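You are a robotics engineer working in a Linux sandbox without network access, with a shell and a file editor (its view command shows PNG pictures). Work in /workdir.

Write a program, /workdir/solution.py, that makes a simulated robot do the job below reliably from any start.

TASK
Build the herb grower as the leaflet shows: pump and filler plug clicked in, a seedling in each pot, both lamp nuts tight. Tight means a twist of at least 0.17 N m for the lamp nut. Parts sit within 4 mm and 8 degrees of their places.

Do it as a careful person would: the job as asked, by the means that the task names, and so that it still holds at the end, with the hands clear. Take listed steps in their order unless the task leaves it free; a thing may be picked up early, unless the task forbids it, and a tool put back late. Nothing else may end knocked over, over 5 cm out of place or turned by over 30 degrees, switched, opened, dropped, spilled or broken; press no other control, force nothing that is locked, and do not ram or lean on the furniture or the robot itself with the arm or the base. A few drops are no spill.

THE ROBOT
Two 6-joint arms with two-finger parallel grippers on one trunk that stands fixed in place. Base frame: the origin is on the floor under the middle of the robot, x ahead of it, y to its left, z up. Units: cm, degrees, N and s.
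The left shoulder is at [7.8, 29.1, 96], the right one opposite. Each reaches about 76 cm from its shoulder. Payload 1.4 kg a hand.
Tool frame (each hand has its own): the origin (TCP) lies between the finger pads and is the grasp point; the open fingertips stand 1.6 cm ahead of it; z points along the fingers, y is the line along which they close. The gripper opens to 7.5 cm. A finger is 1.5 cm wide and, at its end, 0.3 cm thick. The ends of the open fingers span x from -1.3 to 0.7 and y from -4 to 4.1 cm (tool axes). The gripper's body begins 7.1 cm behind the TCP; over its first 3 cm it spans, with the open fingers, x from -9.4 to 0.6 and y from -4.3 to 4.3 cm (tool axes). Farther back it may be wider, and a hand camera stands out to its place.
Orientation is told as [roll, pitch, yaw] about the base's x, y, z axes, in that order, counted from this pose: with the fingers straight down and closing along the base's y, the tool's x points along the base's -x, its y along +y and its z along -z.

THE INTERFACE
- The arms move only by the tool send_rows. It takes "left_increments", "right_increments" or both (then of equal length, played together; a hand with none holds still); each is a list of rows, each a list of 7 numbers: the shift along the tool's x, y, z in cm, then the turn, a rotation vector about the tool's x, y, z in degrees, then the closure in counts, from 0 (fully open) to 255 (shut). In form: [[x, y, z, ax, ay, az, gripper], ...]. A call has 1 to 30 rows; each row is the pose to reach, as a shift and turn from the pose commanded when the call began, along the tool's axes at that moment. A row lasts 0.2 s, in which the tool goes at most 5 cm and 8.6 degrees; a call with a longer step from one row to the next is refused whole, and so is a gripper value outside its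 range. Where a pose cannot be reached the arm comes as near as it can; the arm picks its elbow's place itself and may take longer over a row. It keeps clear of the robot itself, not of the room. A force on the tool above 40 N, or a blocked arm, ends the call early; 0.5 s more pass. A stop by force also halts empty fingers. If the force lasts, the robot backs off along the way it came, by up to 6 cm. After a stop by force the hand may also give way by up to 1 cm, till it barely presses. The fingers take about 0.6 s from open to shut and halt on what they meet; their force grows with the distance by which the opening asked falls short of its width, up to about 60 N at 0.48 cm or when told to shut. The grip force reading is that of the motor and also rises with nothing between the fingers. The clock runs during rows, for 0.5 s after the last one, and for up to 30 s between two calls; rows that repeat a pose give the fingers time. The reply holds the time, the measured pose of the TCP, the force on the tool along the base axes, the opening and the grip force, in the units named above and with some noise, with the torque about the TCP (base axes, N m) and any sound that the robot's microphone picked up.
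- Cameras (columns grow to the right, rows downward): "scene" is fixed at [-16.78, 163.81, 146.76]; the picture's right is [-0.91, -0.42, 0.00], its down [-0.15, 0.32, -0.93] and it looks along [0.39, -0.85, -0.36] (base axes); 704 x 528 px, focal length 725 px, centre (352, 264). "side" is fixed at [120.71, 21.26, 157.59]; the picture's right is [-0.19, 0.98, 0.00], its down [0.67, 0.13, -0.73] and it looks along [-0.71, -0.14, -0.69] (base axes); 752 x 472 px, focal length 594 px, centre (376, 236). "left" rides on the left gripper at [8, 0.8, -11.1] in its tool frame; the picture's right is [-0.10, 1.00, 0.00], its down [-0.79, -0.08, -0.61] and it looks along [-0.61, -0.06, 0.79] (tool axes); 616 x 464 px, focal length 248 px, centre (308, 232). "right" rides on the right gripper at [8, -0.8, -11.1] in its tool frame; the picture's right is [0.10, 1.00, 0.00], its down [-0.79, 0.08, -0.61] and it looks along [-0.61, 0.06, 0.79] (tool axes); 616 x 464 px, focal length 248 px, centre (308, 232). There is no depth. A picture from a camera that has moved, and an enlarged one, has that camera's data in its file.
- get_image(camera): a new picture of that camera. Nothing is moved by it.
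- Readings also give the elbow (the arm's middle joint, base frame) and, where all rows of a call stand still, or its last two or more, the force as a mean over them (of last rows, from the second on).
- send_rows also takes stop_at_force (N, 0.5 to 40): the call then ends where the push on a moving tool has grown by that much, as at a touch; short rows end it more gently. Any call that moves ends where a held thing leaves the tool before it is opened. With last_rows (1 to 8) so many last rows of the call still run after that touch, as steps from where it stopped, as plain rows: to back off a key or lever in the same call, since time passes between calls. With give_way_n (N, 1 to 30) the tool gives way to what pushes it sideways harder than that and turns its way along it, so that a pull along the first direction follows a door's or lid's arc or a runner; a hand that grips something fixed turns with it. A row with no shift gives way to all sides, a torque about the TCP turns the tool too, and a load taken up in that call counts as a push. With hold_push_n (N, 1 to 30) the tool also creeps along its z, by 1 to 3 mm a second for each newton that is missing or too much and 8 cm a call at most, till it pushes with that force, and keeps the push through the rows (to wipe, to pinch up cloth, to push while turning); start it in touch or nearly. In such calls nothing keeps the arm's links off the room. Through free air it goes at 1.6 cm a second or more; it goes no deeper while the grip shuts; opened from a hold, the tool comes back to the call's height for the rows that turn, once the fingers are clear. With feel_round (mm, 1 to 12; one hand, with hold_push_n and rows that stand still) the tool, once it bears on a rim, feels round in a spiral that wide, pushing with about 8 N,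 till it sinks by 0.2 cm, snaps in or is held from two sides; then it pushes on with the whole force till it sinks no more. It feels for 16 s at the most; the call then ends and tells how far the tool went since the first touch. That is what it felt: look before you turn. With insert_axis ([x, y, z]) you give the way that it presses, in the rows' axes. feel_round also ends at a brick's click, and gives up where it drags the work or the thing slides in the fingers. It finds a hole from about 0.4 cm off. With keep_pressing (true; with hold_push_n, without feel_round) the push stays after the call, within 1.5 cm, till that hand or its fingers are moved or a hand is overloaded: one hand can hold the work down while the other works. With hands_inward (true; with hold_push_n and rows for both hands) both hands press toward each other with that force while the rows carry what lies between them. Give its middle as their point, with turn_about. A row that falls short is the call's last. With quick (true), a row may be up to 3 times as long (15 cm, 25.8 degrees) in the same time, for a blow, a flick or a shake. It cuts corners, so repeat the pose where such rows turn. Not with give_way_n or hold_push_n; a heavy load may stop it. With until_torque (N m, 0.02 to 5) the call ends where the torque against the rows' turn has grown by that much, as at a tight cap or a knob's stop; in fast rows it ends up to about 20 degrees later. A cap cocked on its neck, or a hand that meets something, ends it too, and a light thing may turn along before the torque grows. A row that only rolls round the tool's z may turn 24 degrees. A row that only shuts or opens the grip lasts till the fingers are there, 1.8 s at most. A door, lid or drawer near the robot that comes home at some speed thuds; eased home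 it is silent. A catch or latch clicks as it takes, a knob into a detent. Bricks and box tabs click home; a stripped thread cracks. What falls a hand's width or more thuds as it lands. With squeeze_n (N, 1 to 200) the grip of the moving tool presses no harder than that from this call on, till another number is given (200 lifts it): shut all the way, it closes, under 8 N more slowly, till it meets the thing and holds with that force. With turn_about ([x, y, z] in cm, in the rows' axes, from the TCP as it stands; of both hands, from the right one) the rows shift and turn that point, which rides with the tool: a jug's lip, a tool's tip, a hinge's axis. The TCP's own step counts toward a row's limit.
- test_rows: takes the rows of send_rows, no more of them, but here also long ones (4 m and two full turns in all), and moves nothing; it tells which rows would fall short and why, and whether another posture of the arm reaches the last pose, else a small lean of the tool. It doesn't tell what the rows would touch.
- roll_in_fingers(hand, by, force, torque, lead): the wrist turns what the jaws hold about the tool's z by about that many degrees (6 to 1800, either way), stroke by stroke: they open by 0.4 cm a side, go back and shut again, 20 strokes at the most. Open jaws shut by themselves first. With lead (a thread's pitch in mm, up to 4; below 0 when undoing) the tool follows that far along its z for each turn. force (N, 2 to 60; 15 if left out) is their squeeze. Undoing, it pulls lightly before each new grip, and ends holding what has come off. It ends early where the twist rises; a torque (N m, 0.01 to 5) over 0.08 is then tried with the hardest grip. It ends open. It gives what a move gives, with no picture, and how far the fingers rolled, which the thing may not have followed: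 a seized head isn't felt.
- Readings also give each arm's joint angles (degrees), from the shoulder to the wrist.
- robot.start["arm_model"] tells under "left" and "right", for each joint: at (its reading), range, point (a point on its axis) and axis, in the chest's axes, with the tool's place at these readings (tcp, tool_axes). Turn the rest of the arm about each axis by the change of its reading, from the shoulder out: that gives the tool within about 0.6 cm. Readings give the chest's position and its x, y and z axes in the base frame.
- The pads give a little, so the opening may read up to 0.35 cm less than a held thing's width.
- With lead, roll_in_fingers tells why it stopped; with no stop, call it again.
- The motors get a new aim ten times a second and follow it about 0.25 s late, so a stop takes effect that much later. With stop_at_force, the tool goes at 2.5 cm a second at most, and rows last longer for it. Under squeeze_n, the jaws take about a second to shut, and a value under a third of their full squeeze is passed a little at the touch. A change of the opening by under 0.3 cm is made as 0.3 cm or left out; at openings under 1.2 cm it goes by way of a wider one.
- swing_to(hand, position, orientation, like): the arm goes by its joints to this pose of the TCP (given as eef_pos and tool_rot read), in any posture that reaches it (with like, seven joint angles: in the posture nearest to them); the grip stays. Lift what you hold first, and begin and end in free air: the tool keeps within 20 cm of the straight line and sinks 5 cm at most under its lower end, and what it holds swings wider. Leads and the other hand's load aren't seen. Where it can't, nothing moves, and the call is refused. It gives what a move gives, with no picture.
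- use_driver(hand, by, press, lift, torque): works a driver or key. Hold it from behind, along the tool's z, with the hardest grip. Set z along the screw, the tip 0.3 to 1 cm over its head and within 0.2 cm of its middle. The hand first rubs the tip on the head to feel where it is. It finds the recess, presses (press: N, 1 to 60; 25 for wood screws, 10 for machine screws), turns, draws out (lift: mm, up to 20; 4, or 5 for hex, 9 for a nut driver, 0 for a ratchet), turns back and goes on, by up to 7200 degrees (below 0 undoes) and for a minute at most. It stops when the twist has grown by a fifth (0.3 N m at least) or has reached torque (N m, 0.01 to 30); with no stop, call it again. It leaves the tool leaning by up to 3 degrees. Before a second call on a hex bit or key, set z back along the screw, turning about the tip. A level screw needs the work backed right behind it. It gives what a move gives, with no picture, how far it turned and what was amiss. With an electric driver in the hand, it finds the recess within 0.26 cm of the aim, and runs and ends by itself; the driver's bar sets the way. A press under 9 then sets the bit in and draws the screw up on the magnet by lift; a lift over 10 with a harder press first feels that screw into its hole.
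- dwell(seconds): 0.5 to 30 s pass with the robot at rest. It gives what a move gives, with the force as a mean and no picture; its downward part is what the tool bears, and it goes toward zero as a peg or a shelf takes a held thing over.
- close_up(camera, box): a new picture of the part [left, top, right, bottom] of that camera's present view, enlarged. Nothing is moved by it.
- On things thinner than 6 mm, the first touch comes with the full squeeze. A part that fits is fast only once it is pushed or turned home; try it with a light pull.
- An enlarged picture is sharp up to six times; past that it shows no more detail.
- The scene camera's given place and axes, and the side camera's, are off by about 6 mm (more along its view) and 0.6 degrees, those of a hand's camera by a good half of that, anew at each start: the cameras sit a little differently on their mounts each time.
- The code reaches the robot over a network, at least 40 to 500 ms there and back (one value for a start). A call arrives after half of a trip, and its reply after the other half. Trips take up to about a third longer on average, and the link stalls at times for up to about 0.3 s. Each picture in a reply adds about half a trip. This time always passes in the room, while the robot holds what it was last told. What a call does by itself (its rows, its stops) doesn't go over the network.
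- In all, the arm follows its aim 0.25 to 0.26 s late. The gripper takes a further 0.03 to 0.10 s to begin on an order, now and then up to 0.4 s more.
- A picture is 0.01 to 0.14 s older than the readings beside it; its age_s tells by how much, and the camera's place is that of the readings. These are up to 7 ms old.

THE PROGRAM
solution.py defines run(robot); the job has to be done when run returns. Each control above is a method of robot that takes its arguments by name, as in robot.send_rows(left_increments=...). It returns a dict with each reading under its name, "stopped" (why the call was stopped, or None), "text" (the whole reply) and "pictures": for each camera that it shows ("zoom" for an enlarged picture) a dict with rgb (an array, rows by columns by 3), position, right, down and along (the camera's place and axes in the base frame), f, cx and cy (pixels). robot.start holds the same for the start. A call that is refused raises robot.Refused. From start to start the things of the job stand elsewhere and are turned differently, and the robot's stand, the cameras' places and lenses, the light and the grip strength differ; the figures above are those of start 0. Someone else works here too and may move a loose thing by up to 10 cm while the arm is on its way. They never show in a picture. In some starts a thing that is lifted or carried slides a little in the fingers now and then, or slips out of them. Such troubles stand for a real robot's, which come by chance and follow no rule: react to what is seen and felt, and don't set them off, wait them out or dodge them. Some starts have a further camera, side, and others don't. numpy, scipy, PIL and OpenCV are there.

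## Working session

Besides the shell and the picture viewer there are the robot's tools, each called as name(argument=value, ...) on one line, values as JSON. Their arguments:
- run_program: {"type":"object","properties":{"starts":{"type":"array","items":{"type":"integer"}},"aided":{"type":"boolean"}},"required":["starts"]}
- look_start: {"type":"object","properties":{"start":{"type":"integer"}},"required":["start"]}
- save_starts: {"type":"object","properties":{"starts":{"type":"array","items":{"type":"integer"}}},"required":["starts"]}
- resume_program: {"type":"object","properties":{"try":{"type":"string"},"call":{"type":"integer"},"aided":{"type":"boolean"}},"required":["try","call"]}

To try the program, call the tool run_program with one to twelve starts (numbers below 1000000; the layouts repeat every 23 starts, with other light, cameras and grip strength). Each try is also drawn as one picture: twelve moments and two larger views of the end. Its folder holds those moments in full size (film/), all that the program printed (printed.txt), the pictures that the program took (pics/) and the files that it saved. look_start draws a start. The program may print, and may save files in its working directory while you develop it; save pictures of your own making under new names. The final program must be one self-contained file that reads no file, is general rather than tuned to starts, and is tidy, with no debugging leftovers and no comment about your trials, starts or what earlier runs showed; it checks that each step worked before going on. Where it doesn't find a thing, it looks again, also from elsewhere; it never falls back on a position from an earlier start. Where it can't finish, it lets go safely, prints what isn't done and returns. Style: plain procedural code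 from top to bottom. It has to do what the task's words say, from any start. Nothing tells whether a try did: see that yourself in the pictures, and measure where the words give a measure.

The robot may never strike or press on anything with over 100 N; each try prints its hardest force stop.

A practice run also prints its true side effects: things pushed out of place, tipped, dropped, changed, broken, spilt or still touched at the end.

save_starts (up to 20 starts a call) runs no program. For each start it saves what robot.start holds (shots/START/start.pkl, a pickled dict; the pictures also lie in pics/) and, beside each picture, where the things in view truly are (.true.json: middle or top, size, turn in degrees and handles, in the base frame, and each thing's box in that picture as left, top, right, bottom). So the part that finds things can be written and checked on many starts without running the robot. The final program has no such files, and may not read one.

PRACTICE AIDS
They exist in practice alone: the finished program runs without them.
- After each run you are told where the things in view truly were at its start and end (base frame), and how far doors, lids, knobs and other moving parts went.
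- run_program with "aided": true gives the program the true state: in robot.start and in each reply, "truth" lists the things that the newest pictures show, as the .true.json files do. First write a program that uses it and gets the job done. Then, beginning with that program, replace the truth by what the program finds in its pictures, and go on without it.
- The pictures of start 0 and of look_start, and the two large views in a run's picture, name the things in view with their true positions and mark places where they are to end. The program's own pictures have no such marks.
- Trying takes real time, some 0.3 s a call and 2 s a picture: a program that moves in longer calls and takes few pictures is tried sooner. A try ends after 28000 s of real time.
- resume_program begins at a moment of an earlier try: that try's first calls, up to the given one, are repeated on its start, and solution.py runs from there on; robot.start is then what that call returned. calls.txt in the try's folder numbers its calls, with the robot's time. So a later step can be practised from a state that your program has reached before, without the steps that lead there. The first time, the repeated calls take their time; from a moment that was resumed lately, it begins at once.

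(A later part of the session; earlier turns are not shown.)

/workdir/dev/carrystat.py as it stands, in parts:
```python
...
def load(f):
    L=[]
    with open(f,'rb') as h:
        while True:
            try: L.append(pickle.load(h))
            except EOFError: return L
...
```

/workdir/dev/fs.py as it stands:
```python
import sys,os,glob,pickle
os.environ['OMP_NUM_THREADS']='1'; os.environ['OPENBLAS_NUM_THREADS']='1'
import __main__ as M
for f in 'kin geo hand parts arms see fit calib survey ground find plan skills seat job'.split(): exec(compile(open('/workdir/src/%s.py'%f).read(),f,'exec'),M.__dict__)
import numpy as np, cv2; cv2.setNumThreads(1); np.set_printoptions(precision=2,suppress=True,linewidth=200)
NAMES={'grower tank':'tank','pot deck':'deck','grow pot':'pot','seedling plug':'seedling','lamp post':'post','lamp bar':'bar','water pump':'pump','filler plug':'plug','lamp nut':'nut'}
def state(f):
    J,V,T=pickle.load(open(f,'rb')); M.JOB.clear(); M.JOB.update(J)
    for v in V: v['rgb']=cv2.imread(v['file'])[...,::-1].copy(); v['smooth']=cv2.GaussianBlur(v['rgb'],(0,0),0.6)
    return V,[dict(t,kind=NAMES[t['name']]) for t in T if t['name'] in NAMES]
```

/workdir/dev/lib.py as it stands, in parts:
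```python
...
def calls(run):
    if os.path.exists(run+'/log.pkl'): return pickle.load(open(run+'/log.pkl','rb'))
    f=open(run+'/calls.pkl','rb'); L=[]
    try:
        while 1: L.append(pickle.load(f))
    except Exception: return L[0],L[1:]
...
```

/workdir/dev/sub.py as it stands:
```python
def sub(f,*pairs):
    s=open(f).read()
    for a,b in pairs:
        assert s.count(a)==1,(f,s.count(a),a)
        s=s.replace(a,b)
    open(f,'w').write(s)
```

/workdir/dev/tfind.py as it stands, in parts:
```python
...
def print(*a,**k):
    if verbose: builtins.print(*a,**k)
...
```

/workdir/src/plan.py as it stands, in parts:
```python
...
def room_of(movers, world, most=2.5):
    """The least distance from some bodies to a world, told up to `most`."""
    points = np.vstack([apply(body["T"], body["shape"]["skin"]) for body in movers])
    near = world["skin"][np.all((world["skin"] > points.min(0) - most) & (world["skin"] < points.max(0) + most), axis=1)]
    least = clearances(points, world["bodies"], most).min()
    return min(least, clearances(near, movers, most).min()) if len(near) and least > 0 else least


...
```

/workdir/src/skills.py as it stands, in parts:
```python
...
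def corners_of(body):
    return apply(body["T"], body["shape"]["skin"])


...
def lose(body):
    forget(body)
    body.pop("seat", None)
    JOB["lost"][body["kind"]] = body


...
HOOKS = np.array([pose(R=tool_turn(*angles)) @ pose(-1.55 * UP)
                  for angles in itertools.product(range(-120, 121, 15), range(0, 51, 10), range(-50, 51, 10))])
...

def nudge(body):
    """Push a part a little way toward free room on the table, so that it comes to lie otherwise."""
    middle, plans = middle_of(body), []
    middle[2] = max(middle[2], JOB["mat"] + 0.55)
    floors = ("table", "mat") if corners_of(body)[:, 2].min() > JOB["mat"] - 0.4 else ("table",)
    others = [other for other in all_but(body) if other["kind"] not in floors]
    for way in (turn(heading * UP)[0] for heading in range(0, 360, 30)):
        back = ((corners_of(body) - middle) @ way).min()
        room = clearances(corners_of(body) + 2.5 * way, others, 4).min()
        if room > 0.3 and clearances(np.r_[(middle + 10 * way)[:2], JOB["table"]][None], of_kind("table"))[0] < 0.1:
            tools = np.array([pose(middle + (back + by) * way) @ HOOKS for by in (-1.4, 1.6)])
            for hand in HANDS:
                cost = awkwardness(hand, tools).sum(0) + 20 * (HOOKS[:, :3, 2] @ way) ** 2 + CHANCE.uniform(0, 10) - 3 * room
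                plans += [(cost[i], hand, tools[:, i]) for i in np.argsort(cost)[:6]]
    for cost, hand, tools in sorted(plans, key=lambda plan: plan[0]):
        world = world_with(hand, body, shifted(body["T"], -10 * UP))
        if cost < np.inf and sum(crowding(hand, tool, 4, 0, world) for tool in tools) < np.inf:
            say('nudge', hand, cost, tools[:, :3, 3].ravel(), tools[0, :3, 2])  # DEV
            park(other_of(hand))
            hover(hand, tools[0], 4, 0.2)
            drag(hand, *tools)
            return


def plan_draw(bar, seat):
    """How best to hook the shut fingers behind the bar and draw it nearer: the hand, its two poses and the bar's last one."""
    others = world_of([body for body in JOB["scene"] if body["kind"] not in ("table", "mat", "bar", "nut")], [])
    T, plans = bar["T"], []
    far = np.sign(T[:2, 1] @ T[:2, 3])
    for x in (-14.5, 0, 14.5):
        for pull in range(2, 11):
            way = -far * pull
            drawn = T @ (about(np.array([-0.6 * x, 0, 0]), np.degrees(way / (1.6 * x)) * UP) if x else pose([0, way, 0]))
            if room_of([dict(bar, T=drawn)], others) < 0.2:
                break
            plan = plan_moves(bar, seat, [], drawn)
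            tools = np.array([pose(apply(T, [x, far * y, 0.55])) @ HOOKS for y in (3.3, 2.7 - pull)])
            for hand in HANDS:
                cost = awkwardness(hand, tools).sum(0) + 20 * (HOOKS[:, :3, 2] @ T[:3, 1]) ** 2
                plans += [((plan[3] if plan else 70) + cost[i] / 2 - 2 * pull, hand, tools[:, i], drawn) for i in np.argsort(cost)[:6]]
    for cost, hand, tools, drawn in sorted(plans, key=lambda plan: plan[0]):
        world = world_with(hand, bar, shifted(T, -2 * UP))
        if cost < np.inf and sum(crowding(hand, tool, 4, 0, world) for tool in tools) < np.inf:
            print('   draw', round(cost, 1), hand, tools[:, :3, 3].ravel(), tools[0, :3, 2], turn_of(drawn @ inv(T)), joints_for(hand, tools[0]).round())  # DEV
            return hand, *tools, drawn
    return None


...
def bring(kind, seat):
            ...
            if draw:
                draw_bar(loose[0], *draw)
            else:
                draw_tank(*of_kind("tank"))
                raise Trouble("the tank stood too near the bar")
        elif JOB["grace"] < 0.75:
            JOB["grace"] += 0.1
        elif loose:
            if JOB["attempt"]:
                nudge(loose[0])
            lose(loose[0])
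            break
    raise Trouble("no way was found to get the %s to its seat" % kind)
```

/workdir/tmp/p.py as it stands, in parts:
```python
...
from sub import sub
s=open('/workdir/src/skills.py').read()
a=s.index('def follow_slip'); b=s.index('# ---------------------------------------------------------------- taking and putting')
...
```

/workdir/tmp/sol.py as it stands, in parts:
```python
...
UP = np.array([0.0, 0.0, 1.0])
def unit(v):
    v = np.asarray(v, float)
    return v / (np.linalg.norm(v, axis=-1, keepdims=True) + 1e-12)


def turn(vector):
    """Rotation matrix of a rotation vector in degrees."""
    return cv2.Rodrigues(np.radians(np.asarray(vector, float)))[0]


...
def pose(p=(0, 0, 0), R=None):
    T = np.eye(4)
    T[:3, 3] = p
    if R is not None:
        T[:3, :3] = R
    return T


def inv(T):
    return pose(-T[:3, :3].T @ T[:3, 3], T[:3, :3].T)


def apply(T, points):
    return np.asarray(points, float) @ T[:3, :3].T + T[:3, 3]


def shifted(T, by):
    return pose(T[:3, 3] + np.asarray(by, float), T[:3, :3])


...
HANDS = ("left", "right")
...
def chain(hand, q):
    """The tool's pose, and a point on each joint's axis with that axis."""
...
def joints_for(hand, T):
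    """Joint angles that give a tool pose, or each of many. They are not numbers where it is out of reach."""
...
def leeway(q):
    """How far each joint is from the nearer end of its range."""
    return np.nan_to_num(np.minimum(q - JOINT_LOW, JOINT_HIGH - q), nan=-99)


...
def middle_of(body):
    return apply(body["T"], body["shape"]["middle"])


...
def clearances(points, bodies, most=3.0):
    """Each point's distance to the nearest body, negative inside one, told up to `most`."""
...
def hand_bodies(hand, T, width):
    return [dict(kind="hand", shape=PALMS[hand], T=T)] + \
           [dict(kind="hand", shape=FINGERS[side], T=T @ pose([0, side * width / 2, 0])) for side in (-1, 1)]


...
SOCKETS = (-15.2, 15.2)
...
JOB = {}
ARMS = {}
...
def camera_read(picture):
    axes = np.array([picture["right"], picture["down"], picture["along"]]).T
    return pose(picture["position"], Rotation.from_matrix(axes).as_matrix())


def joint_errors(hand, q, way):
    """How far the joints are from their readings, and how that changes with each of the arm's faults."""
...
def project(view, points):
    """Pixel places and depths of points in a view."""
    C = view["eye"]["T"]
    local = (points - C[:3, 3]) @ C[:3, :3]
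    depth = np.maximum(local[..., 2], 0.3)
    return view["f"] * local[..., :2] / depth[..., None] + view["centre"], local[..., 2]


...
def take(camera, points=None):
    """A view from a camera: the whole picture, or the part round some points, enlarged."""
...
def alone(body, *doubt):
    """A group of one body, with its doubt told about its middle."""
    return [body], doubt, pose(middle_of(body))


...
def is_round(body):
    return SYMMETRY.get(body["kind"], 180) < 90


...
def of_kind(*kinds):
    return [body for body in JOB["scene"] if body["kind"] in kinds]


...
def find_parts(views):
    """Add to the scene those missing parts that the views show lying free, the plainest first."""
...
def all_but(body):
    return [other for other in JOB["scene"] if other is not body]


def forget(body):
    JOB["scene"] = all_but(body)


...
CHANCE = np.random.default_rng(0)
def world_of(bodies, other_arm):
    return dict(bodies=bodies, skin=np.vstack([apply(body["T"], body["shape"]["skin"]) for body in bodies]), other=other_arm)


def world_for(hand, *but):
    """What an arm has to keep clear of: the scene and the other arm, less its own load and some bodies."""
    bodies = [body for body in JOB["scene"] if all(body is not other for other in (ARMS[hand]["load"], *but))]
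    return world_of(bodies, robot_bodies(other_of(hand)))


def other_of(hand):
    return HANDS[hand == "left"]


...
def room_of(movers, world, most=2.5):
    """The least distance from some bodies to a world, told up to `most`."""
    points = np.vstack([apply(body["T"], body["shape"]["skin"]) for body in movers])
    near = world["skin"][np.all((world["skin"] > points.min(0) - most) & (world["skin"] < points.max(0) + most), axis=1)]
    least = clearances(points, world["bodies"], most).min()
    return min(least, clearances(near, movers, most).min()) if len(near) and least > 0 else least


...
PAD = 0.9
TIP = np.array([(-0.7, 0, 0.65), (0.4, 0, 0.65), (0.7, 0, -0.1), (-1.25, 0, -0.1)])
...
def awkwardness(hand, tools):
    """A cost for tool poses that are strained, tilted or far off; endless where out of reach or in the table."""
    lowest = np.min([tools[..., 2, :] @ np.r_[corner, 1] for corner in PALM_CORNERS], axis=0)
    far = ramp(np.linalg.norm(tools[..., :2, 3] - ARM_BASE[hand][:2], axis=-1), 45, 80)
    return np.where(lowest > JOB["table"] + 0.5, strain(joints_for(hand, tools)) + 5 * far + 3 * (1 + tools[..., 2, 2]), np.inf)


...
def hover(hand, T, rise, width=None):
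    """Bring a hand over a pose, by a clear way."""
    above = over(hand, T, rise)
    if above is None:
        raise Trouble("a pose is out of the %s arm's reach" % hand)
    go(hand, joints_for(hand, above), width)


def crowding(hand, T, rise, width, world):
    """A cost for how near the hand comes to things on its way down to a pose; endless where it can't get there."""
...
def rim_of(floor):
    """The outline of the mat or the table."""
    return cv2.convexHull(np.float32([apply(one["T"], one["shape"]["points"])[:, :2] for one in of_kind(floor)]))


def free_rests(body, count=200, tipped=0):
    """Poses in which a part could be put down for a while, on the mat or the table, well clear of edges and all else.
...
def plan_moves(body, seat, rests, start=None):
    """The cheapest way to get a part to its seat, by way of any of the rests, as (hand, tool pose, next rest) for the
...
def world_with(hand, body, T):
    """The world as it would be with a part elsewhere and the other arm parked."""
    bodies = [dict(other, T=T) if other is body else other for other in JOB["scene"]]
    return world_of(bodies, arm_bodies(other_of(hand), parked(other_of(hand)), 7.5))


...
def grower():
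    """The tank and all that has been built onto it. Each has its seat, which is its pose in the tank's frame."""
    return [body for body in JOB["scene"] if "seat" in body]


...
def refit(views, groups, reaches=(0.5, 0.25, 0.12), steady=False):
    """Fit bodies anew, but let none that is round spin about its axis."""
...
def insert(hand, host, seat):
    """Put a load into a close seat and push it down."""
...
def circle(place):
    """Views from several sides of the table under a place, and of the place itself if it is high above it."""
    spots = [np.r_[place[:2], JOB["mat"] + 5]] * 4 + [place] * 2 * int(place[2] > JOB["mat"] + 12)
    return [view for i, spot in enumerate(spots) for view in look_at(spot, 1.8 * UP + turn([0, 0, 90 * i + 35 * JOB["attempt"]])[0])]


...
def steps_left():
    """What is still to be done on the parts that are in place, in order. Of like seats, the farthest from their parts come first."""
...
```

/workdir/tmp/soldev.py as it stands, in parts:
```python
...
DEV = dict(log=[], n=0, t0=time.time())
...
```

View /workdir/tmp/m.png

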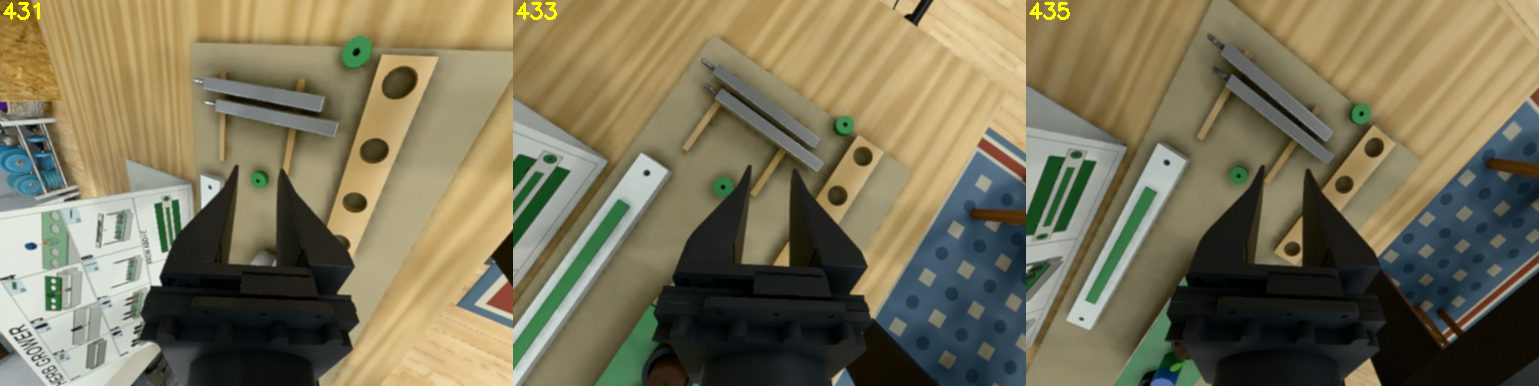

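```bash
cd /workdir/dev && python - <<'E'
from sub import sub
s=open('/workdir/src/skills.py').read()
a=s.index('def nudge(body):'); b=s.index('def plan_draw(')
new='''def pushes_of(body):
    """The pushes that a part has room for on the table: their direction and length, and the room that it gains by them."""
    corners = corners_of(body)
    others = [other for other in all_but(body) if corners_of(other)[:, 2].max() > corners[:, 2].min() + 0.5]
    axes = [turn(heading * UP)[0] for heading in range(0, 180, 30)] if is_round(body) else body["T"][:3, :3].T
    ways = [side * unit(axis * [1, 1, 0]) for axis in axes if abs(axis[2]) < 0.7 for side in (-1, 1)]
    for way, far in itertools.product(ways, (2, 4, 6)):
        now, *then = (clearances(corners + by * way, others, 3) for by in range(far + 2))
        if np.min(then) > min(now.min(), 0.6) - 0.3 and cv2.pointPolygonTest(rim_of("table"), (middle_of(body) + 14 * way)[:2], False) > 0:
            yield way, far, then[-1].mean() - now.mean()


def nudge(bodies):
    """Push one of some parts toward free room, so that the fingers can get at it. Gives that part, or the first if none can be pushed."""
    plans = []
    for body in bodies:
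        middle = np.maximum(middle_of(body), [-np.inf, -np.inf, JOB["mat"] + 0.55])
        for way, far, gain in pushes_of(body):
            back = ((corners_of(body) - middle) @ way).min()
            tools = np.array([pose(middle + (back + by) * way) @ HOOKS for by in (-1.4, far / 3, far)])
            for hand in HANDS:
                cost = awkwardness(hand, tools).mean(0) + 10 * (HOOKS[:, :3, 2] @ way) ** 2 + far / 2 - 15 * gain + CHANCE.uniform(0, 4)
                plans += [(cost[i], hand, tools[:, i], body) for i in np.argsort(cost)[:18:3]]
    for cost, hand, tools, body in sorted(plans, key=lambda plan: plan[0]):
        world = world_with(hand, body, shifted(body["T"], -10 * UP))
        if cost < np.inf and all(crowding(hand, tool, 4, 0, world) < np.inf for tool in tools):
            say('nudge', hand, cost, tools[:, :3, 3].ravel(), tools[0, :3, 2])  # DEV
            park(other_of(hand))
            hover(hand, tools[0], 4, 0.2)
            drag(hand, tools[0], tools[-1])
            return body
    return bodies[0]


'''
open('/workdir/src/skills.py','w').write(s[:a]+new+s[b:])
sub('/workdir/src/skills.py',('''            if JOB["attempt"]:
                nudge(loose[0])
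            lose(loose[0])
            break
''','''            place = middle_of(nudge(loose) if JOB["attempt"] else loose[0])
            for body in loose:
                if math.dist(middle_of(body), place) < 8:
                    lose(body)
            break
'''))
E
cd /workdir; ls runs/071_start211/state_* | tr '\n' ' '; cat > dev/t51.py <<'E'
import sys,time; sys.path.insert(0,'/workdir/dev')
from fs import *
say=print; shot=lambda *a:0; truly=lambda *a:''
J,A=pickle.load(open(sys.argv[1],'rb')); JOB.update(J,reply={'time':0}); ARMS.update(A)
JOB['scene'].append(JOB['lost']['post'])
for b in of_kind('post','stick','rack','nut'): print(b['kind'],middle_of(b),b['T'][:3,2],corners_of(b)[:,2].min(),corners_of(b)[:,2].max())
park=hover=lambda *a:0
def drag(hand,a,b): global mv; mv=b[:3,3]-a[:3,3]; mv-=1.4*unit(mv); print('closing axis',a[:3,1])
tank=of_kind('tank')[0]; seat=tank['T']@pose([SOCKETS[0],0,2.4])
of_kind('post')[0]['T']=shifted(of_kind('post')[0]['T'],np.array([0,-float(sys.argv[2]),0]))
for b in of_kind('post'): print([(w,f,round(g,2)) for w,f,g in pushes_of(b)])
for k in range(3):
    t=time.time(); P=[plan_moves(b,seat,free_rests(b)) for b in of_kind('post')]; print('plans',[p and p[3] for p in P],time.time()-t)
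    if any(P): break
    t=time.time(); b=nudge(of_kind('post')); b['T']=shifted(b['T'],mv); print(time.time()-t,middle_of(b))
E
python dev/t51.py runs/071_start211/state_435.pkl 0; python dev/t51.py runs/071_start211/state_435.pkl 0.7
```

```text
runs/071_start211/state_125.pkl runs/071_start211/state_144.pkl runs/071_start211/state_156.pkl runs/071_start211/state_160.pkl runs/071_start211/state_164.pkl runs/071_start211/state_179.pkl runs/071_start211/state_190.pkl runs/071_start211/state_209.pkl runs/071_start211/state_220.pkl runs/071_start211/state_232.pkl runs/071_start211/state_243.pkl runs/071_start211/state_255.pkl runs/071_start211/state_266.pkl runs/071_start211/state_276.pkl runs/071_start211/state_289.pkl runs/071_start211/state_301.pkl runs/071_start211/state_314.pkl runs/071_start211/state_324.pkl runs/071_start211/state_335.pkl runs/071_start211/state_347.pkl runs/071_start211/state_359.pkl runs/071_start211/state_369.pkl runs/071_start211/state_382.pkl runs/071_start211/state_392.pkl runs/071_start211/state_407.pkl runs/071_start211/state_425.pkl runs/071_start211/state_435.pkl runs/071_start211/state_445.pkl runs/071_start211/state_455.pkl runs/071_start211/state_465.pkl runs/071_start211/state_475.pkl runs/071_start211/state_485.pkl runs/071_start211/state_495.pkl runs/071_start211/state_505.pkl runs/071_start211/state_515.pkl runs/071_start211/state_77.pkl rack [ 46.2 -22.2  75. ] [0. 0. 1.] 73.74906329541177 76.24906329541177
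stick [ 54.9  -25.5   74.65] [0. 0. 1.] 73.74906329541177 75.54906329541177
stick [ 64.5  -23.1   74.65] [0. 0. 1.] 73.74906329541177 75.54906329541177
nut [ 50.25 -33.96  75.36] [ 0. -0.  1.] 74.76089012792929 75.9608915570973
nut [ 58.47 -18.88  75.35] [-0.  0.  1.] 74.75445639223322 75.95445711064487
post [ 60.56 -29.04  76.25] [1. 0. 0.] 75.5604766876808 76.9405246178333
post [ 58.63 -27.54  76.25] [ 1.   -0.03 -0.  ] 75.55944816572676 76.93956113733653
[(array([ 0., -1.,  0.]), 2, np.float64(1.95)), (array([ 0., -1.,  0.]), 4, np.float64(1.95)), (array([ 0., -1.,  0.]), 6, np.float64(1.95)), (array([-1., -0., -0.]), 2, np.float64(-0.14)), (array([1., 0., 0.]), 2, np.float64(0.46)), (array([1., 0., 0.]), 4, np.float64(0.67)), (array([1., 0., 0.]), 6, np.float64(0.86))]
[(array([ 0.03,  1.  , -0.  ]), 2, np.float64(2.14)), (array([ 0.03,  1.  , -0.  ]), 4, np.float64(2.14)), (array([ 0.03,  1.  , -0.  ]), 6, np.float64(2.15)), (array([ 1.  , -0.03, -0.  ]), 2, np.float64(-0.01)), (array([ 1.  , -0.03, -0.  ]), 4, np.float64(0.23)), (array([ 1.  , -0.03, -0.  ]), 6, np.float64(0.57))]
plans [None, None] 2.9181008338928223
nudge right -7.406340426461826 [ 50.58 -29.05  77.8   53.98 -29.05  77.8   57.98 -29.05  77.8 ] [ 0.  0. -1.]
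closing axis [ 0.97 -0.26  0.  ]
0.28782200813293457 [ 66.56 -29.04  76.25]
   plan post 36.5 42 
      r 0 [ 57.98 -29.05  76.25] tilt 89 th 130 c3.2 [ 1. 66. 57. 17. -1. -1.] 
      r 129 [ 38.37 -40.54  74.54] tilt 90 th 130 c1.2 [-18.  36. 123. -18.  -2.  -3.] 
      r 129 [ 38.37 -40.54  74.54] tilt 90 th 90 c1.2 [-19.  71.  45.  65.   0.  -3.] 
      r 1 [52.13 -7.67 77.26] tilt 0 th 90 c7.0 [ 38.  36. 131. -77. -38.   0.]
   plan post 36.3 34 
      r 0 [ 50.06 -27.28  76.25] tilt 90 th 95 c2.9 [ 3. 65. 51. 59. -0. -5.] 
      r 117 [ 37.04 -39.82  74.54] tilt 90 th 95 c2.5 [-13.  40. 103.  32.   2.  19.] 
      r 117 [ 37.04 -39.82  74.54] tilt 90 th 85 c0.5 [-9. 70. 47. 68. -1. 15.] 
      r 1 [52.13 -7.67 77.26] tilt 0 th 85 c6.4 [ 38.  31. 130. -65. -38.  -4.]
plans [np.float64(36.49535919165589), np.float64(36.27729376435672)] 4.233407258987427
rack [ 46.2 -22.2  75. ] [0. 0. 1.] 73.74906329541177 76.24906329541177
stick [ 54.9  -25.5   74.65] [0. 0. 1.] 73.74906329541177 75.54906329541177
stick [ 64.5  -23.1   74.65] [0. 0. 1.] 73.74906329541177 75.54906329541177
nut [ 50.25 -33.96  75.36] [ 0. -0.  1.] 74.76089012792929 75.9608915570973
nut [ 58.47 -18.88  75.35] [-0.  0.  1.] 74.75445639223322 75.95445711064487
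post [ 60.56 -29.04  76.25] [1. 0. 0.] 75.5604766876808 76.9405246178333
post [ 58.63 -27.54  76.25] [ 1.   -0.03 -0.  ] 75.55944816572676 76.93956113733653
[(array([ 0., -1.,  0.]), 2, np.float64(1.3)), (array([ 0., -1.,  0.]), 4, np.float64(1.3)), (array([ 0., -1.,  0.]), 6, np.float64(1.3)), (array([-1., -0., -0.]), 2, np.float64(-0.18)), (array([1., 0., 0.]), 2, np.float64(0.3)), (array([1., 0., 0.]), 4, np.float64(0.43)), (array([1., 0., 0.]), 6, np.float64(0.55))]
[(array([ 0.03,  1.  , -0.  ]), 2, np.float64(1.5)), (array([ 0.03,  1.  , -0.  ]), 4, np.float64(1.51)), (array([ 0.03,  1.  , -0.  ]), 6, np.float64(1.51)), (array([ 1.  , -0.03, -0.  ]), 2, np.float64(0.01)), (array([ 1.  , -0.03, -0.  ]), 4, np.float64(0.19)), (array([ 1.  , -0.03, -0.  ]), 6, np.float64(0.4))]
   plan post 41.5 42 
      r 0 [ 51.98 -29.75  76.25] tilt 89 th 110 c8.2 [ 0. 61. 59. 40. -0. -0.] 
      r 87 [ 38.68 -37.02  74.54] tilt 90 th 110 c1.6 [-12.  38. 109.  14.   1.   2.] 
      r 87 [ 38.68 -37.02  74.54] tilt 90 th 90 c0.7 [-11.  68.  49.  62.   0.   2.] 
      r 1 [52.13 -7.67 77.26] tilt 0 th 90 c7.0 [ 38.  36. 131. -77. -38.   0.]
   plan post 39.4 60 
      r 0 [ 50.06 -27.28  76.25] tilt 90 th 105 c7.4 [ 3. 62. 57. 46. -1. -4.] 
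      r 185 [ 37.87 -48.61  74.54] tilt 90 th 105 c1.6 [-21.  42. 100.  30.  12.  56.] 
      r 185 [ 37.87 -48.61  74.54] tilt 90 th 75 c0.6 [ -7.  71.  48.  72. -10.  42.] 
      r 1 [52.13 -7.67 77.26] tilt 0 th 75 c5.9 [ 37.  25. 126. -42. -36. -11.]
plans [np.float64(41.51685719996194), np.float64(39.41610076644934)] 4.6820104122161865
```

```bash
cd /workdir && grep -n -E "take post|kept" runs/071_start159/log.txt | sed -n 22,36p | cut -c1-150; cat src/hand.py | sed -n 1,200p | grep -n -A45 "def finger\|def arm_bodies\|PALM" | cut -c1-170 | head -90
```

```text
320:[350 634s] kept holding seedling
330:[361 648s] kept STEP
342:[373 672s] kept holding seedling
352:[384 686s] kept STEP
364:[397 712s] kept holding seedling
376:[412 732s] kept STEP
386:[414 732s] take post left 42.08 [55.56 12.55 76.3 ] tilt 90 tool [ 0.34  0.   -0.94] rest [37.02 50.71 75.48]
402:[435 795s] take post left 24.85 [37.15 59.18 75.48] tilt 89 tool [ 0.01 -0.08 -1.  ] rest False
410:[444 806s] kept holding post
420:[459 832s] kept STEP
430:[461 832s] take post left 41.35 [55.58  6.04 76.29] tilt 90 tool [ 0.42  0.   -0.91] rest [36.89 44.87 75.48]
446:[480 886s] take post left 23.52 [36.56 36.35 75.48] tilt 89 tool [ 0.01  0.42 -0.91] rest False
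453:[488 897s] kept holding post
463:[503 922s] kept STEP
482:[526 990s] kept holding bar
5:def finger(side):
6-    """One finger, from cross-sections given as (z, x from, x to, thickness); its pad lies in y = 0."""
7-    def through(*sections):
8-        return solid([(x, side * y, z) for z, x0, x1, thick in sections for x in (x0, x1) for y in (0, thick)], BLACK)
9-    return shape(through((1.55, -0.7, 0.4, 0.25), (0.8, -1.25, 0.7, 0.35), (-1.3, -2.65, 0.75, 0.65)),
10-                 through((-1.3, -3.4, 0.75, 1.2), (-5.1, -6.6, 0.9, 2.7)),
11-                 through((-4.0, -5.0, 0.8, 1.7), (-5.2, -9.9, 0.9, 2.2), (-7.0, -9.9, 0.9, 2.2)))
12-
13-
14-def palm(side):
15-    lens = pose([8.0, 0.76 * side, -11.1], turn([0, 0, 5.6 * side]) @ turn([0, -37.7, 0]))
16-    return shape(solid(block(5.15, 4.3, -8.3, -6.3, x=-4.3), BLACK),
17-                 solid(block(1.2, 1.6, -10.5, -8.3, x=-8.3), BLACK),
18-                 solid(block(3.0, 3.0, -19.8, -8.3, x=-4.4, bevel=1.75), BLACK),
19-                 solid(block(4.7, 0.6, -12.6, -11.5, x=3.3, y=0.5 * side), BLACK),
20-                 solid(apply(lens, block(1.2, 1.2, -2.7, -0.2)), BLACK))
21-
22-
23-FINGERS = {side: finger(side) for side in (-1, 1)}
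24:PALMS = {hand: palm(SIDE[hand]) for hand in HANDS}
25:PALM_CORNERS = [(x, y, -6.3) for x in (-9.45, 0.85) for y in (-4.3, 4.3)] + [(9.1, 0, -10.6), (10.6, 0, -12.5)]
26-WRIST_SHAPE = shape(solid(block(3.3, 3.6, -3.3, 4.4), BLACK), solid(block(3.5, 3.0, 3.0, 10.5, x=-6.8), BLACK))
27-FOREARM_SHAPE = shape(solid(block(3.5, 3.3, -4.0, 2.0, x=-2.5) + block(3.0, 3.3, 23.0, 25.0), WHITE))
28-UPPER_ARM_SHAPE = shape(solid(block(3.8, 4.2, -4.0, 30.0), WHITE))
29-TRUNK = shape(solid(block(12, 42, 78, 86, x=4), BLACK), solid(block(8, 8, 0, 78, x=2), BLACK))
30-
31-
32-def hand_bodies(hand, T, width):
33:    return [dict(kind="hand", shape=PALMS[hand], T=T)] + \
34-           [dict(kind="hand", shape=FINGERS[side], T=T @ pose([0, side * width / 2, 0])) for side in (-1, 1)]
35-
36-
37:def arm_bodies(hand, q, width):
38-    T, places, axes = chain(hand, q)
39-    bodies = hand_bodies(hand, T, width)
40-    for i, link in enumerate((UPPER_ARM_SHAPE, FOREARM_SHAPE, WRIST_SHAPE)):
41-        z = unit(places[i + 2] - places[i + 1])
42-        x = np.array([axes[1, 1] * z[2], -axes[1, 0] * z[2], axes[1, 0] * z[1] - axes[1, 1] * z[0]])
43-        bodies.append(dict(kind="arm", shape=link, T=pose(places[i + 1], np.array([x, axes[1], z]).T)))
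44-    return bodies
```

```bash
cd /workdir && cat src/arms.py | sed -n 1,200p | cut -c1-170
```

```text
# ---------------------------------------------------------------- where an arm truly is

JOB = {}
ARMS = {}

# An arm's faults: joint zeros, sag per N m, backlash, the slack of joint 5, the trim and the camera's seat.
# The trim is a shift and turn of the whole arm, made by the joints, that takes out most of what the zeros do to the tool.
ZEROS, SAG, LASH, SLACK, TRIM, SEAT = (slice(a, b) for a, b in ((0, 6), (6, 12), (12, 18), (18, 19), (19, 25), (25, 31)))
USUAL_FAULTS = np.r_[[0] * 6, 0, 0.044, 0.04, 0.34, 0.33, 0.3, -0.1, [-0.045] * 5, 0.15, 0.08, 0, -0.18, 0, -0.72, [0] * 7]
FAULT_DOUBT = np.r_[1, 0.7, 0.7, [3.5] * 3, [0.008] * 3, [0.08] * 3, [0.03] * 6, 0.05, [0.12] * 3, [0.15] * 3, [0.3] * 6]
TRIM_PER_ZERO = np.array([[0, 0, 0.46, 0.41, 0, 0], [0, 0, 0, 0, -0.142, 0.079], [0, 0, 0.18, -0.081, 0, 0],
                          [0, 0, 0, 0, 0, 0], [0, -0.88, -0.33, 0, 0, 0], [-1, 0, 0, 0, -0.246, 0]])
MOST_TRIM = 8.6


class Trouble(Exception):
    """A step that didn't go as it should."""


def begin(robot):
    JOB.clear()
    JOB.update(robot=robot, scene=[dict(kind="trunk", shape=TRUNK, T=pose())], lenses={}, lost={}, clicked=False)
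    for camera, picture in robot.start["pictures"].items():
        JOB["lenses"][camera] = dict(lens_of(picture), T=camera_read(picture), gain=np.ones(3, np.float32))
    for hand in HANDS:
        read = pose_read(hand, robot.start)
        ARMS[hand] = dict(command=read, aim=read, lead=np.zeros(6), way=np.zeros(6), counts=0, load=None, faults=USUAL_FAULTS.copy(),
                          mount=inv(read) @ camera_read(robot.start["pictures"][hand]))
    note(robot.start)
    begin_step()


def begin_step():
    """Start the count of failed attempts and of each hand's tries anew, and ask the usual room for the fingers."""
    JOB.update(attempt=0, tries=dict.fromkeys(HANDS, 0), grace=0.4)


def lens_of(picture):
    return dict(f=picture["f"], centre=np.array([picture["cx"], picture["cy"]]) - 0.5, size=np.array(picture["rgb"].shape[1::-1]))


def camera_read(picture):
    axes = np.array([picture["right"], picture["down"], picture["along"]]).T
    return pose(picture["position"], Rotation.from_matrix(axes).as_matrix())


def joint_errors(hand, q, way):
    """How far the joints are from their readings, and how that changes with each of the arm's faults."""
    T, places, axes = chain(hand, q)
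    centres = np.array([places[1], (places[1] + places[2]) / 2, (places[2] + places[3]) / 2,
                        places[4] + 5 * axes[4], places[4], apply(T, [-4.2, 0, -9])])
    borne = np.triu(np.tile([0, 1.5, 1.0, 0.45, 0.4, 0.7], (6, 1))) * 0.0981
    levers = borne @ centres - borne.sum(1)[:, None] * places
    torques = axes[:, 1] * levers[:, 0] - axes[:, 0] * levers[:, 1]
    trimming = np.linalg.inv(np.c_[np.radians(np.cross(axes, ARM_BASE[hand] - places)), axes].T)
    trim = trimming @ ARMS[hand]["faults"][TRIM]
    worst = np.abs(trim).argmax()
    effects = np.c_[np.eye(6), np.diag(torques), np.diag(way), np.eye(6)[4] * np.tanh(torques / 0.1),
                    trimming * MOST_TRIM / max(MOST_TRIM, abs(trim[worst])), np.zeros((6, 6))]
    errors = effects @ ARMS[hand]["faults"]
    if abs(trim[worst]) > MOST_TRIM:
        effects[:, TRIM] -= np.outer(trim / trim[worst], effects[worst, TRIM])
    return errors, effects


def readings_for(hand, true, way=np.zeros(6)):
    q = true
    for _ in range(4):
        q = np.maximum(true - joint_errors(hand, q, way)[0], JOINT_LOW - 1)
    return q


def seat_of(hand):
    seat = ARMS[hand]["faults"][SEAT]
    return pose(seat[:3], turn(seat[3:]))


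def note(reply):
    """Take a reply's readings, and work out where the arms and their loads truly are."""
    JOB["reply"] = reply
    JOB["clicked"] |= any(line.startswith("heard") and ("snap" in line or "click" in line) for line in reply["text"].split("\n"))
    for hand, arm in ARMS.items():
        q = joints_read(hand, reply)
        true = q + joint_errors(hand, q, arm["way"])[0]
        arm.update(q=q, true=true, read=pose_read(hand, reply), width=reply[hand + "_grip_width"],
                   force=np.array(reply.get(hand + "_mean force", reply[hand + "_ft_force"])),
                   moment=np.array(reply[hand + "_moment"]))
        arm["mend"] = chain(hand, true)[0] @ inv(chain(hand, q)[0])
        arm["T"] = arm["mend"] @ arm["read"]
        if arm["load"]:
            arm["load"]["T"] = arm["T"] @ arm["grasp"]


def ask(control, **arguments):
    reply = getattr(JOB["robot"], control)(**arguments)
    note(reply)
    return reply


def reach(hand, T, margin=3.0):
    """True joint angles for a true tool pose, or None where they or their readings would be out of range."""
    q = joints_for(hand, T)
    least = leeway(q).min()
    if margin < least < margin + MOST_TRIM:
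        least = leeway(q - joint_errors(hand, q, np.zeros(6))[0]).min()
    return q if least > margin else None


def robot_bodies(hand):
    return arm_bodies(hand, ARMS[hand]["true"], ARMS[hand]["width"])


# ---------------------------------------------------------------- moving an arm

def counts_for(width):
    return int(np.clip(round((7.5 - width) * 34.3), 0, 255))


def commands_for(hand, path):
    """The poses to command for a path of true joint angles."""
    arm = ARMS[hand]
    commands = []
    for before, q in zip([arm["true"]] + path, path):
        arm["way"] = np.clip(arm["way"] + (q - before) / 0.4, -1, 1)
        commands.append(chain(hand, readings_for(hand, q, arm["way"]))[0])
    arm["aim"] = chain(hand, path[-1])[0]
    return commands


def in_steps(start, poses, length=4.8, degrees=8.4):
    """The poses, with more between them wherever a step would be longer than allowed."""
    steps = []
    for A, B in zip([start] + poses, poses):
        count = max(1, math.ceil(max(np.divide(gap(A, B), (length, degrees)))))
        steps += [between(A, B, (i + 1) / count) for i in range(count)]
    return steps


def send(commands, **options):
    """Play commanded poses for one hand or both."""
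    most = 25 if options.get("quick") else 8.4
    commands = {hand: in_steps(ARMS[hand]["command"], poses, 4.8, most) for hand, poses in commands.items()}
    count = max(map(len, commands.values()))
    for first in range(0, count, 30):
        rows = {}
        for hand, poses in commands.items():
            arm = ARMS[hand]
            batch = [poses[min(i, len(poses) - 1)] for i in range(first, min(first + 30, count))]
            steps = [inv(arm["command"]) @ T for T in batch]
            rows[hand + "_increments"] = [[*D[:3, 3].tolist(), *turn_of(D).tolist(), arm["counts"]] for D in steps]
            arm["command"] = batch[-1]
        reply = ask("send_rows", **rows, **options)
        if reply["stopped"] or "out of reach" in reply["text"]:
            for hand in commands:
                anchor(hand)
            raise Trouble(reply["stopped"] or "an arm fell short of its aim")


def anchor(hand):
    """Command an arm to stand where it is, so that its commanded pose is known again."""
    arm, reply = ARMS[hand], JOB["reply"]
    arm.update(command=arm["read"], aim=arm["T"], lead=np.zeros(6))
    with contextlib.suppress(JOB["robot"].Refused):
        ask("swing_to", hand=hand, position=reply[hand + "_eef_pos"], orientation=reply[hand + "_tool_rot"],
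            like=reply[hand + "_joint angles"])


def follow(hand, path, **options):
    send({hand: commands_for(hand, path)}, **options)


def by_joints(hand, a, b, length=3.5, degrees=7.0):
    """A path that turns all joints evenly from one set of angles to another."""
    poses = [chain(hand, a + (b - a) * s)[0] for s in np.linspace(0, 1, 5)]
    count = max(1, math.ceil(4 * np.max([np.divide(gap(A, B), (length, degrees)) for A, B in zip(poses, poses[1:])])))
    return [a + (b - a) * (i + 1) / count for i in range(count)]
```

```bash
cd /workdir && cat > dev/t52.py <<'E'
import sys,time,json; sys.path.insert(0,'/workdir/dev')
from fs import *
say=lambda *a:0; truly=lambda *a:''
ims=[]
def shot(views,lines):
    for v in views:
        im=v['rgb'][...,::-1].copy()
        for l in lines:
            if l['view'] is v:
                for q,g in zip(project(v,apply(l['body']['T'],l['local']))[0],l['off']<2): cv2.circle(im,(int(q[0]),int(q[1])),1,(255,255,0) if g else (0,0,255),-1)
        ims.append(im)
J,A=pickle.load(open('/workdir/runs/071_start159/state_459.pkl','rb')); JOB.update(J,reply={'time':0}); ARMS.update(A)
d='/workdir/runs/070_start159'
C=[l.split() for l in open(d+'/calls.txt')]; P=[int(c[0]) for c in C if c[3] in('get_image','close_up')]
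F=dict(zip(P,[f for f in sorted(glob.glob(d+'/pics/*.png'),key=lambda f:int(os.path.basename(f).split('_')[0])) if not os.path.basename(f).startswith('000')]))
def view(n,hand='left'):
    p=json.load(open(F[n][:-3]+'json')); p['rgb']=cv2.imread(F[n])[...,::-1].copy(); arm=ARMS[hand]
    read=camera_read(p)@inv(arm['mount']); q=joints_for(hand,read); true=q+joint_errors(hand,q,np.zeros(6))[0]
    arm.update(q=q,true=true,read=read,width=2.85); arm['mend']=chain(hand,true)[0]@inv(chain(hand,q)[0]); arm['T']=arm['mend']@read
    class R:
        def get_image(s,camera): return {'pictures':{camera:p}}
    JOB['robot']=R(); v=take(hand); v['T']=arm['T']; v['true']=true; return v
post=[b for b in of_kind('post') if 'seat' not in b][0]; forget(post)
V=[view(n) for n in (479,481,483,485)]; find_parts(V); post=JOB['scene'][-1]; print(post['kind'],middle_of(post),post['T'][:3,2],post['square'])
v=view(488); print('hover',v['T'][:3,3],v['T'][:3,2],v['T'][:3,1],v['true'],'tank',of_kind('tank')[0]['T'][:3,3])
refit([v],[alone(post,.4,.4,.03,1,1,4)],(0.9,0.5,0.25,0.12)); print(middle_of(post),post['T'][:3,2],post['match'],post['weakest'])
w=world_for('left',post)
for dx in (0,.75,1.5):
  for s in (0,.25,.5,.75,1):
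    T=shifted(v['T'],s*np.array([dx,0,-5])); H=hand_bodies('left',T,2.88); print(dx,s,[round(room_of([h],world_of(grower(),[])),2) for h in H],leeway(joints_for('left',T)).round())
v=view(499); print('after',v['T'][:3,3],v['T'][:3,2],v['T'][:3,1],v['true'])
post['T']=shifted(post['T'],np.array([1.3,0,0])); refit([v],[alone(post,.4,.4,.03,1,1,4)],(0.9,0.5,0.25,0.12)); print(middle_of(post),post['match'])
cv2.imwrite('/workdir/tmp/m.png',np.hstack(ims))
E
python dev/t52.py
```

```text
      [39.84 33.66 75.99] 4 post 91 g13.2 s0.79 m0.57| post 89 g12.7 s0.81 m0.57| post 91 g13.0 s0.78 m0.55|
      [39.68 35.85 75.96] 4 post 91 g13.1 s0.78 m0.54| post 89 g12.7 s0.80 m0.56| post 89 g12.9 s0.83 m0.54|
      [39.68 35.83 75.98] 4 post 91 g13.1 s0.78 m0.56| post 88 g12.9 s0.82 m0.56| post 89 g12.7 s0.81 m0.56|
post [39.6  35.77 75.48] [-0.07  1.   -0.  ] True
hover [39.86 31.98 81.6 ] [-0.01  0.09 -1.  ] [ 1.    0.07 -0.01] [ -6.34  26.92 111.51  42.74   4.79 -79.77] tank [46.96 42.71 74.79]
[39.69 35.82 75.48] [-0.07  1.   -0.  ] 0.9948186528497409 0.6295792181387863
0 0 [np.float64(2.5), np.float64(2.5), np.float64(0.2)] [134.  91.  63.  45.  83.  38.]
0 0.25 [np.float64(2.5), np.float64(2.5), np.float64(-0.07)] [134.  89.  63.  48.  83.  38.]
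0 0.5 [np.float64(1.94), np.float64(2.5), np.float64(-0.09)] [134.  88.  62.  50.  83.  38.]
0 0.75 [np.float64(1.18), np.float64(2.5), np.float64(-0.05)] [134.  86.  61.  53.  83.  38.]
0 1 [np.float64(0.59), np.float64(2.5), np.float64(-0.1)] [134.  84.  61.  55.  83.  38.]
0.75 0 [np.float64(2.5), np.float64(2.5), np.float64(0.2)] [134.  91.  63.  45.  83.  38.]
0.75 0.25 [np.float64(2.5), np.float64(2.5), np.float64(-0.07)] [134.  89.  63.  48.  83.  38.]
0.75 0.5 [np.float64(1.67), np.float64(2.5), np.float64(-0.09)] [134.  87.  63.  50.  83.  38.]
0.75 0.75 [np.float64(0.96), np.float64(2.5), np.float64(-0.12)] [134.  85.  63.  52.  83.  38.]
0.75 1 [np.float64(0.44), np.float64(2.49), np.float64(-0.21)] [134.  83.  63.  54.  83.  38.]
1.5 0 [np.float64(2.5), np.float64(2.5), np.float64(0.2)] [134.  91.  63.  45.  83.  38.]
1.5 0.25 [np.float64(2.31), np.float64(2.5), np.float64(-0.09)] [134.  89.  64.  47.  83.  38.]
1.5 0.5 [np.float64(1.41), np.float64(2.5), np.float64(-0.12)] [134.  87.  64.  49.  83.  38.]
1.5 0.75 [np.float64(0.93), np.float64(2.12), np.float64(-0.05)] [134.  84.  64.  51.  83.  38.]
1.5 1 [np.float64(-0.21), np.float64(1.74), np.float64(-0.29)] [134.  82.  65.  53.  83.  38.]
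after [41.05 32.21 80.09] [-0.   0.1 -1. ] [1.   0.07 0.  ] [ -6.1   30.79 109.67  40.36   5.58 -79.67]
[41.11 35.99 75.48] 0.9901960784313726
```

View /workdir/tmp/m.png

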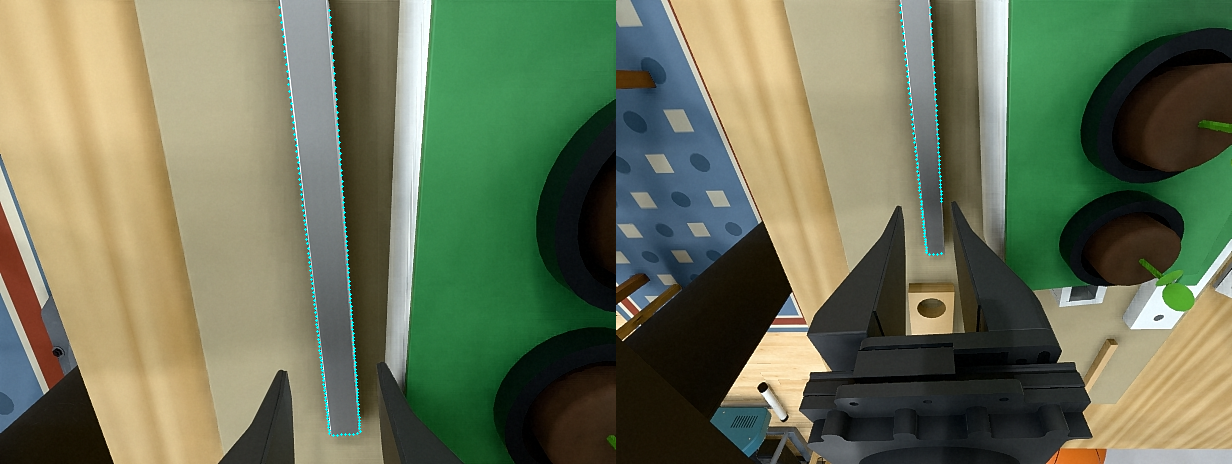

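```bash
cd /workdir/dev && grep -n -A22 "^def clearances" ../src/geo.py && python - <<'E'
from sub import sub
sub('/workdir/src/plan.py',('if len(near) and least > 0 else least','if len(near) and least > -0.5 else least'))
E
cd /workdir; python dev/t52.py | sed -n 7,11p
cat >> dev/t52.py <<'E'
post['T']=shifted(post['T'],np.array([-1.42,-.17,0])); tank=of_kind('tank')[0]
seat=[s for s in steps_left() if s[0]=='post'][0]; seat=seat[1]['T']@seat[2]
park=hover=lambda *a:0; say=print
def drag(hand,a,b): global mv; mv=b[:3,3]-a[:3,3]; mv-=1.4*unit(mv); print('closing axis',a[:3,1])
JOB['grace']=.8
for k in range(4):
    t=time.time(); p=plan_moves(post,seat,free_rests(post)); print('plan',p and (p[3],p[1][:3,3],p[1][:3,2]),time.time()-t)
    if p: print([round(room_of([h],world_of(grower(),[])),2) for h in hand_bodies(p[0],p[1],2.88)]); break
    mv=0*UP; nudge([post]); post['T']=shifted(post['T'],mv); print(middle_of(post))
E
python dev/t52.py | tail -n +24
```

```text
101:def clearances(points, bodies, most=3.0):
102-    """Each point's distance to the nearest body, negative inside one, told up to `most`."""
103-    room = np.full(len(points), float(most))
104-    middle = (points.min(0) + points.max(0)) / 2
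105-    spread = np.linalg.norm(points.max(0) - middle)
106-    for body in bodies:
107-        if math.dist(middle_of(body), middle) > spread + body["shape"]["radius"] + most:
108-            continue
109-        local = (points - body["T"][:3, 3]) @ body["T"][:3, :3]
110-        for part in body["shape"]["solids"]:
111-            k = np.flatnonzero(((local - part["middle"]) ** 2).sum(1) < (part["radius"] + most) ** 2)
112-            if len(k):
113-                outside = (local[k] @ part["normals"].T + part["offsets"]).max(1)
114-                for hole in part["holes"]:
115-                    outside = np.maximum(outside, -(local[k] @ hole["walls"][:, :3].T + hole["walls"][:, 3]).max(1))
116-                room[k] = np.minimum(room[k], outside)
117-    return room
118-
119-
120-def hollow(points, floor=False):
121-    """An upright hole, open at the top and, unless it has a floor, at the bottom."""
122-    hole = solid(points)
123-    planes = np.c_[hole["normals"], hole["offsets"]]
0 0 [np.float64(2.5), np.float64(2.5), np.float64(0.2)] [134.  91.  63.  45.  83.  38.]
0 0.25 [np.float64(2.5), np.float64(2.5), np.float64(-0.07)] [134.  89.  63.  48.  83.  38.]
0 0.5 [np.float64(1.94), np.float64(2.5), np.float64(-0.65)] [134.  88.  62.  50.  83.  38.]
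0 0.75 [np.float64(1.18), np.float64(2.5), np.float64(-0.91)] [134.  86.  61.  53.  83.  38.]
0 1 [np.float64(0.59), np.float64(2.5), np.float64(-0.98)] [134.  84.  61.  55.  83.  38.]
plan None 2.3492484092712402
nudge left 1.708144919908963 [40.09 25.87 77.01 39.86 29.26 77.01 39.59 33.25 77.01] [ 0.17 -0.   -0.98]
closing axis [-0.98  0.   -0.17]
[39.28 41.81 75.48]
plan None 2.249521017074585
nudge left 1.646601086435109 [39.69 31.85 77.01 39.55 33.91 77.01 39.46 35.24 77.01] [ 0.17  0.   -0.98]
closing axis [0.98 0.   0.17]
[39.15 43.8  75.48]
plan None 2.2450873851776123
nudge left -0.020188830040853478 [39.82 33.85 77.03 39.68 35.91 77.03 39.59 37.24 77.03] [ 0.  0. -1.]
closing axis [-1.  0.  0.]
[39.02 45.8  75.48]
plan None 2.314786434173584
nudge left 0.6572049048400275 [39.69 35.84 77.03 39.55 37.91 77.03 39.46 39.24 77.03] [ 0.  0. -1.]
closing axis [1. 0. 0.]
[38.88 47.79 75.48]
```

```bash
cd /workdir/dev && python - <<'E'
from sub import sub
sub('/workdir/src/skills.py',('''    for way, far in itertools.product(ways, (2, 4, 6)):
        now, *then = (clearances(corners + by * way, others, 3) for by in range(far + 2))
        if np.min(then) > min(now.min(), 0.6) - 0.3 and cv2.pointPolygonTest(rim_of("table"), (middle_of(body) + 14 * way)[:2], False) > 0:
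''','''    for way, far in itertools.product(ways, (2, 4) if is_round(body) else (2, 4, 7, 11)):
        now, *then = (clearances(corners + by * way, others, 4) for by in range(far + 2))
        beyond = middle_of(body) + (far + 8) * way
        if np.min(then) > min(now.min(), 0.6) - 0.3 and cv2.pointPolygonTest(rim_of("table"), beyond[:2], False) > 0:
'''),('''            tools = np.array([pose(middle + (back + by) * way) @ HOOKS for by in (-1.4, far / 3, far)])
''','''            tools = np.array([pose(middle + (back + by) * way) @ HOOKS for by in (-0.7, far / 3, far)])
            tools[..., :3, 3] -= np.outer([(apply(hook, TIP + PAD * UP) @ way).max() for hook in HOOKS], way)
'''),('+ far / 2 - 15 * gain','+ far / 3 - 10 * gain'))
E
cd /workdir; python dev/t52.py | tail -n +24; sed -i 's/np.array(\[-1.42,-.17,0\])/np.array([-1.42+float(sys.argv[1]),-.17+float(sys.argv[2]),0])/' dev/t52.py;  python dev/t52.py 1.0 6 | tail -n +24; python dev/t51.py runs/071_start211/state_435.pkl 0 | tail -n +10 | cut -c1-150
```

```text
plan None 2.3846817016601562
nudge left -0.5802549119189324 [40.13 25.31 77.01 39.92 28.34 77.01 39.61 32.99 77.01] [ 0.17 -0.   -0.98]
closing axis [-0.98  0.   -0.17]
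[39.26 42.1  75.48]
plan None 2.3697848320007324
nudge left -0.04553067763834928 [39.97 31.63 77.03 39.68 35.98 77.03 39.18 43.3  77.03] [ 0.  0. -1.]
closing axis [-0.97 -0.26  0.  ]
[38.57 52.38 75.48]
   plan post 20.5 12 
      l 0 [39.15 43.83 75.48] tilt 89 th 70 c0.6 [ 50.  68.  53.  73. -14.  43.] 
      l 1 [47.07 27.51 77.2 ] tilt 0 th 70 c7.9 [ -6.   2. 152. -44.   6.   2.]
plan (np.float64(20.505408977154808), array([38.25, 57.23, 76.76]), array([ 0.02, -0.34, -0.94])) 1.5188336372375488
[np.float64(2.3), np.float64(0.98), np.float64(2.5)]
plan None 2.5200207233428955
[40.69 41.82 75.48]
plan None 2.372123956680298
[40.69 41.82 75.48]
plan None 2.501371383666992
[40.69 41.82 75.48]
plan None 2.390401840209961
[40.69 41.82 75.48]
plans [None, None] 2.815105438232422
nudge right -12.36534654493571 [ 50.92 -28.98  77.78  55.28 -28.98  77.78  62.62 -28.97  77.78] [ 0.17 -0.04 -0.98]
closing axis [ 0.95 -0.25  0.17]
0.46395277976989746 [ 70.86 -29.04  76.25]
   plan post 38.0 21 
      r 0 [ 62.28 -29.04  76.25] tilt 89 th 130 c4.3 [ 1. 70. 48. 21. -1. -1.] 
      r 99 [ 37.25 -41.29  74.54] tilt 90 th 130 c2.2 [-20.  31. 132. -21.  13.  16.] 
      r 99 [ 37.25 -41.29  74.54] tilt 90 th 90 c0.6 [-13.  65.  55.  59.   0.  13.] 
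      r 1 [52.13 -7.67 77.26] tilt 0 th 90 c7.0 [ 38.  36. 131. -77. -38.   0.]
   plan post 32.8 36 
      r 0 [ 50.06 -27.28  76.25] tilt 90 th 110 c1.7 [ 3. 65. 52. 43. -2. -4.] 
      r 190 [ 41.64 -20.12  75.44] tilt 90 th 110 c0.6 [ 28.  40. 102.  30.  18.  62.] 
      r 190 [ 41.64 -20.12  75.44] tilt 90 th 75 c0.6 [ 42.  62.  65.  64. -11.  48.] 
      r 1 [52.13 -7.67 77.26] tilt 0 th 75 c5.9 [ 37.  25. 126. -42. -36. -11.]
plans [np.float64(38.04912655703972), np.float64(32.81645158203962)] 3.656450033187866
```

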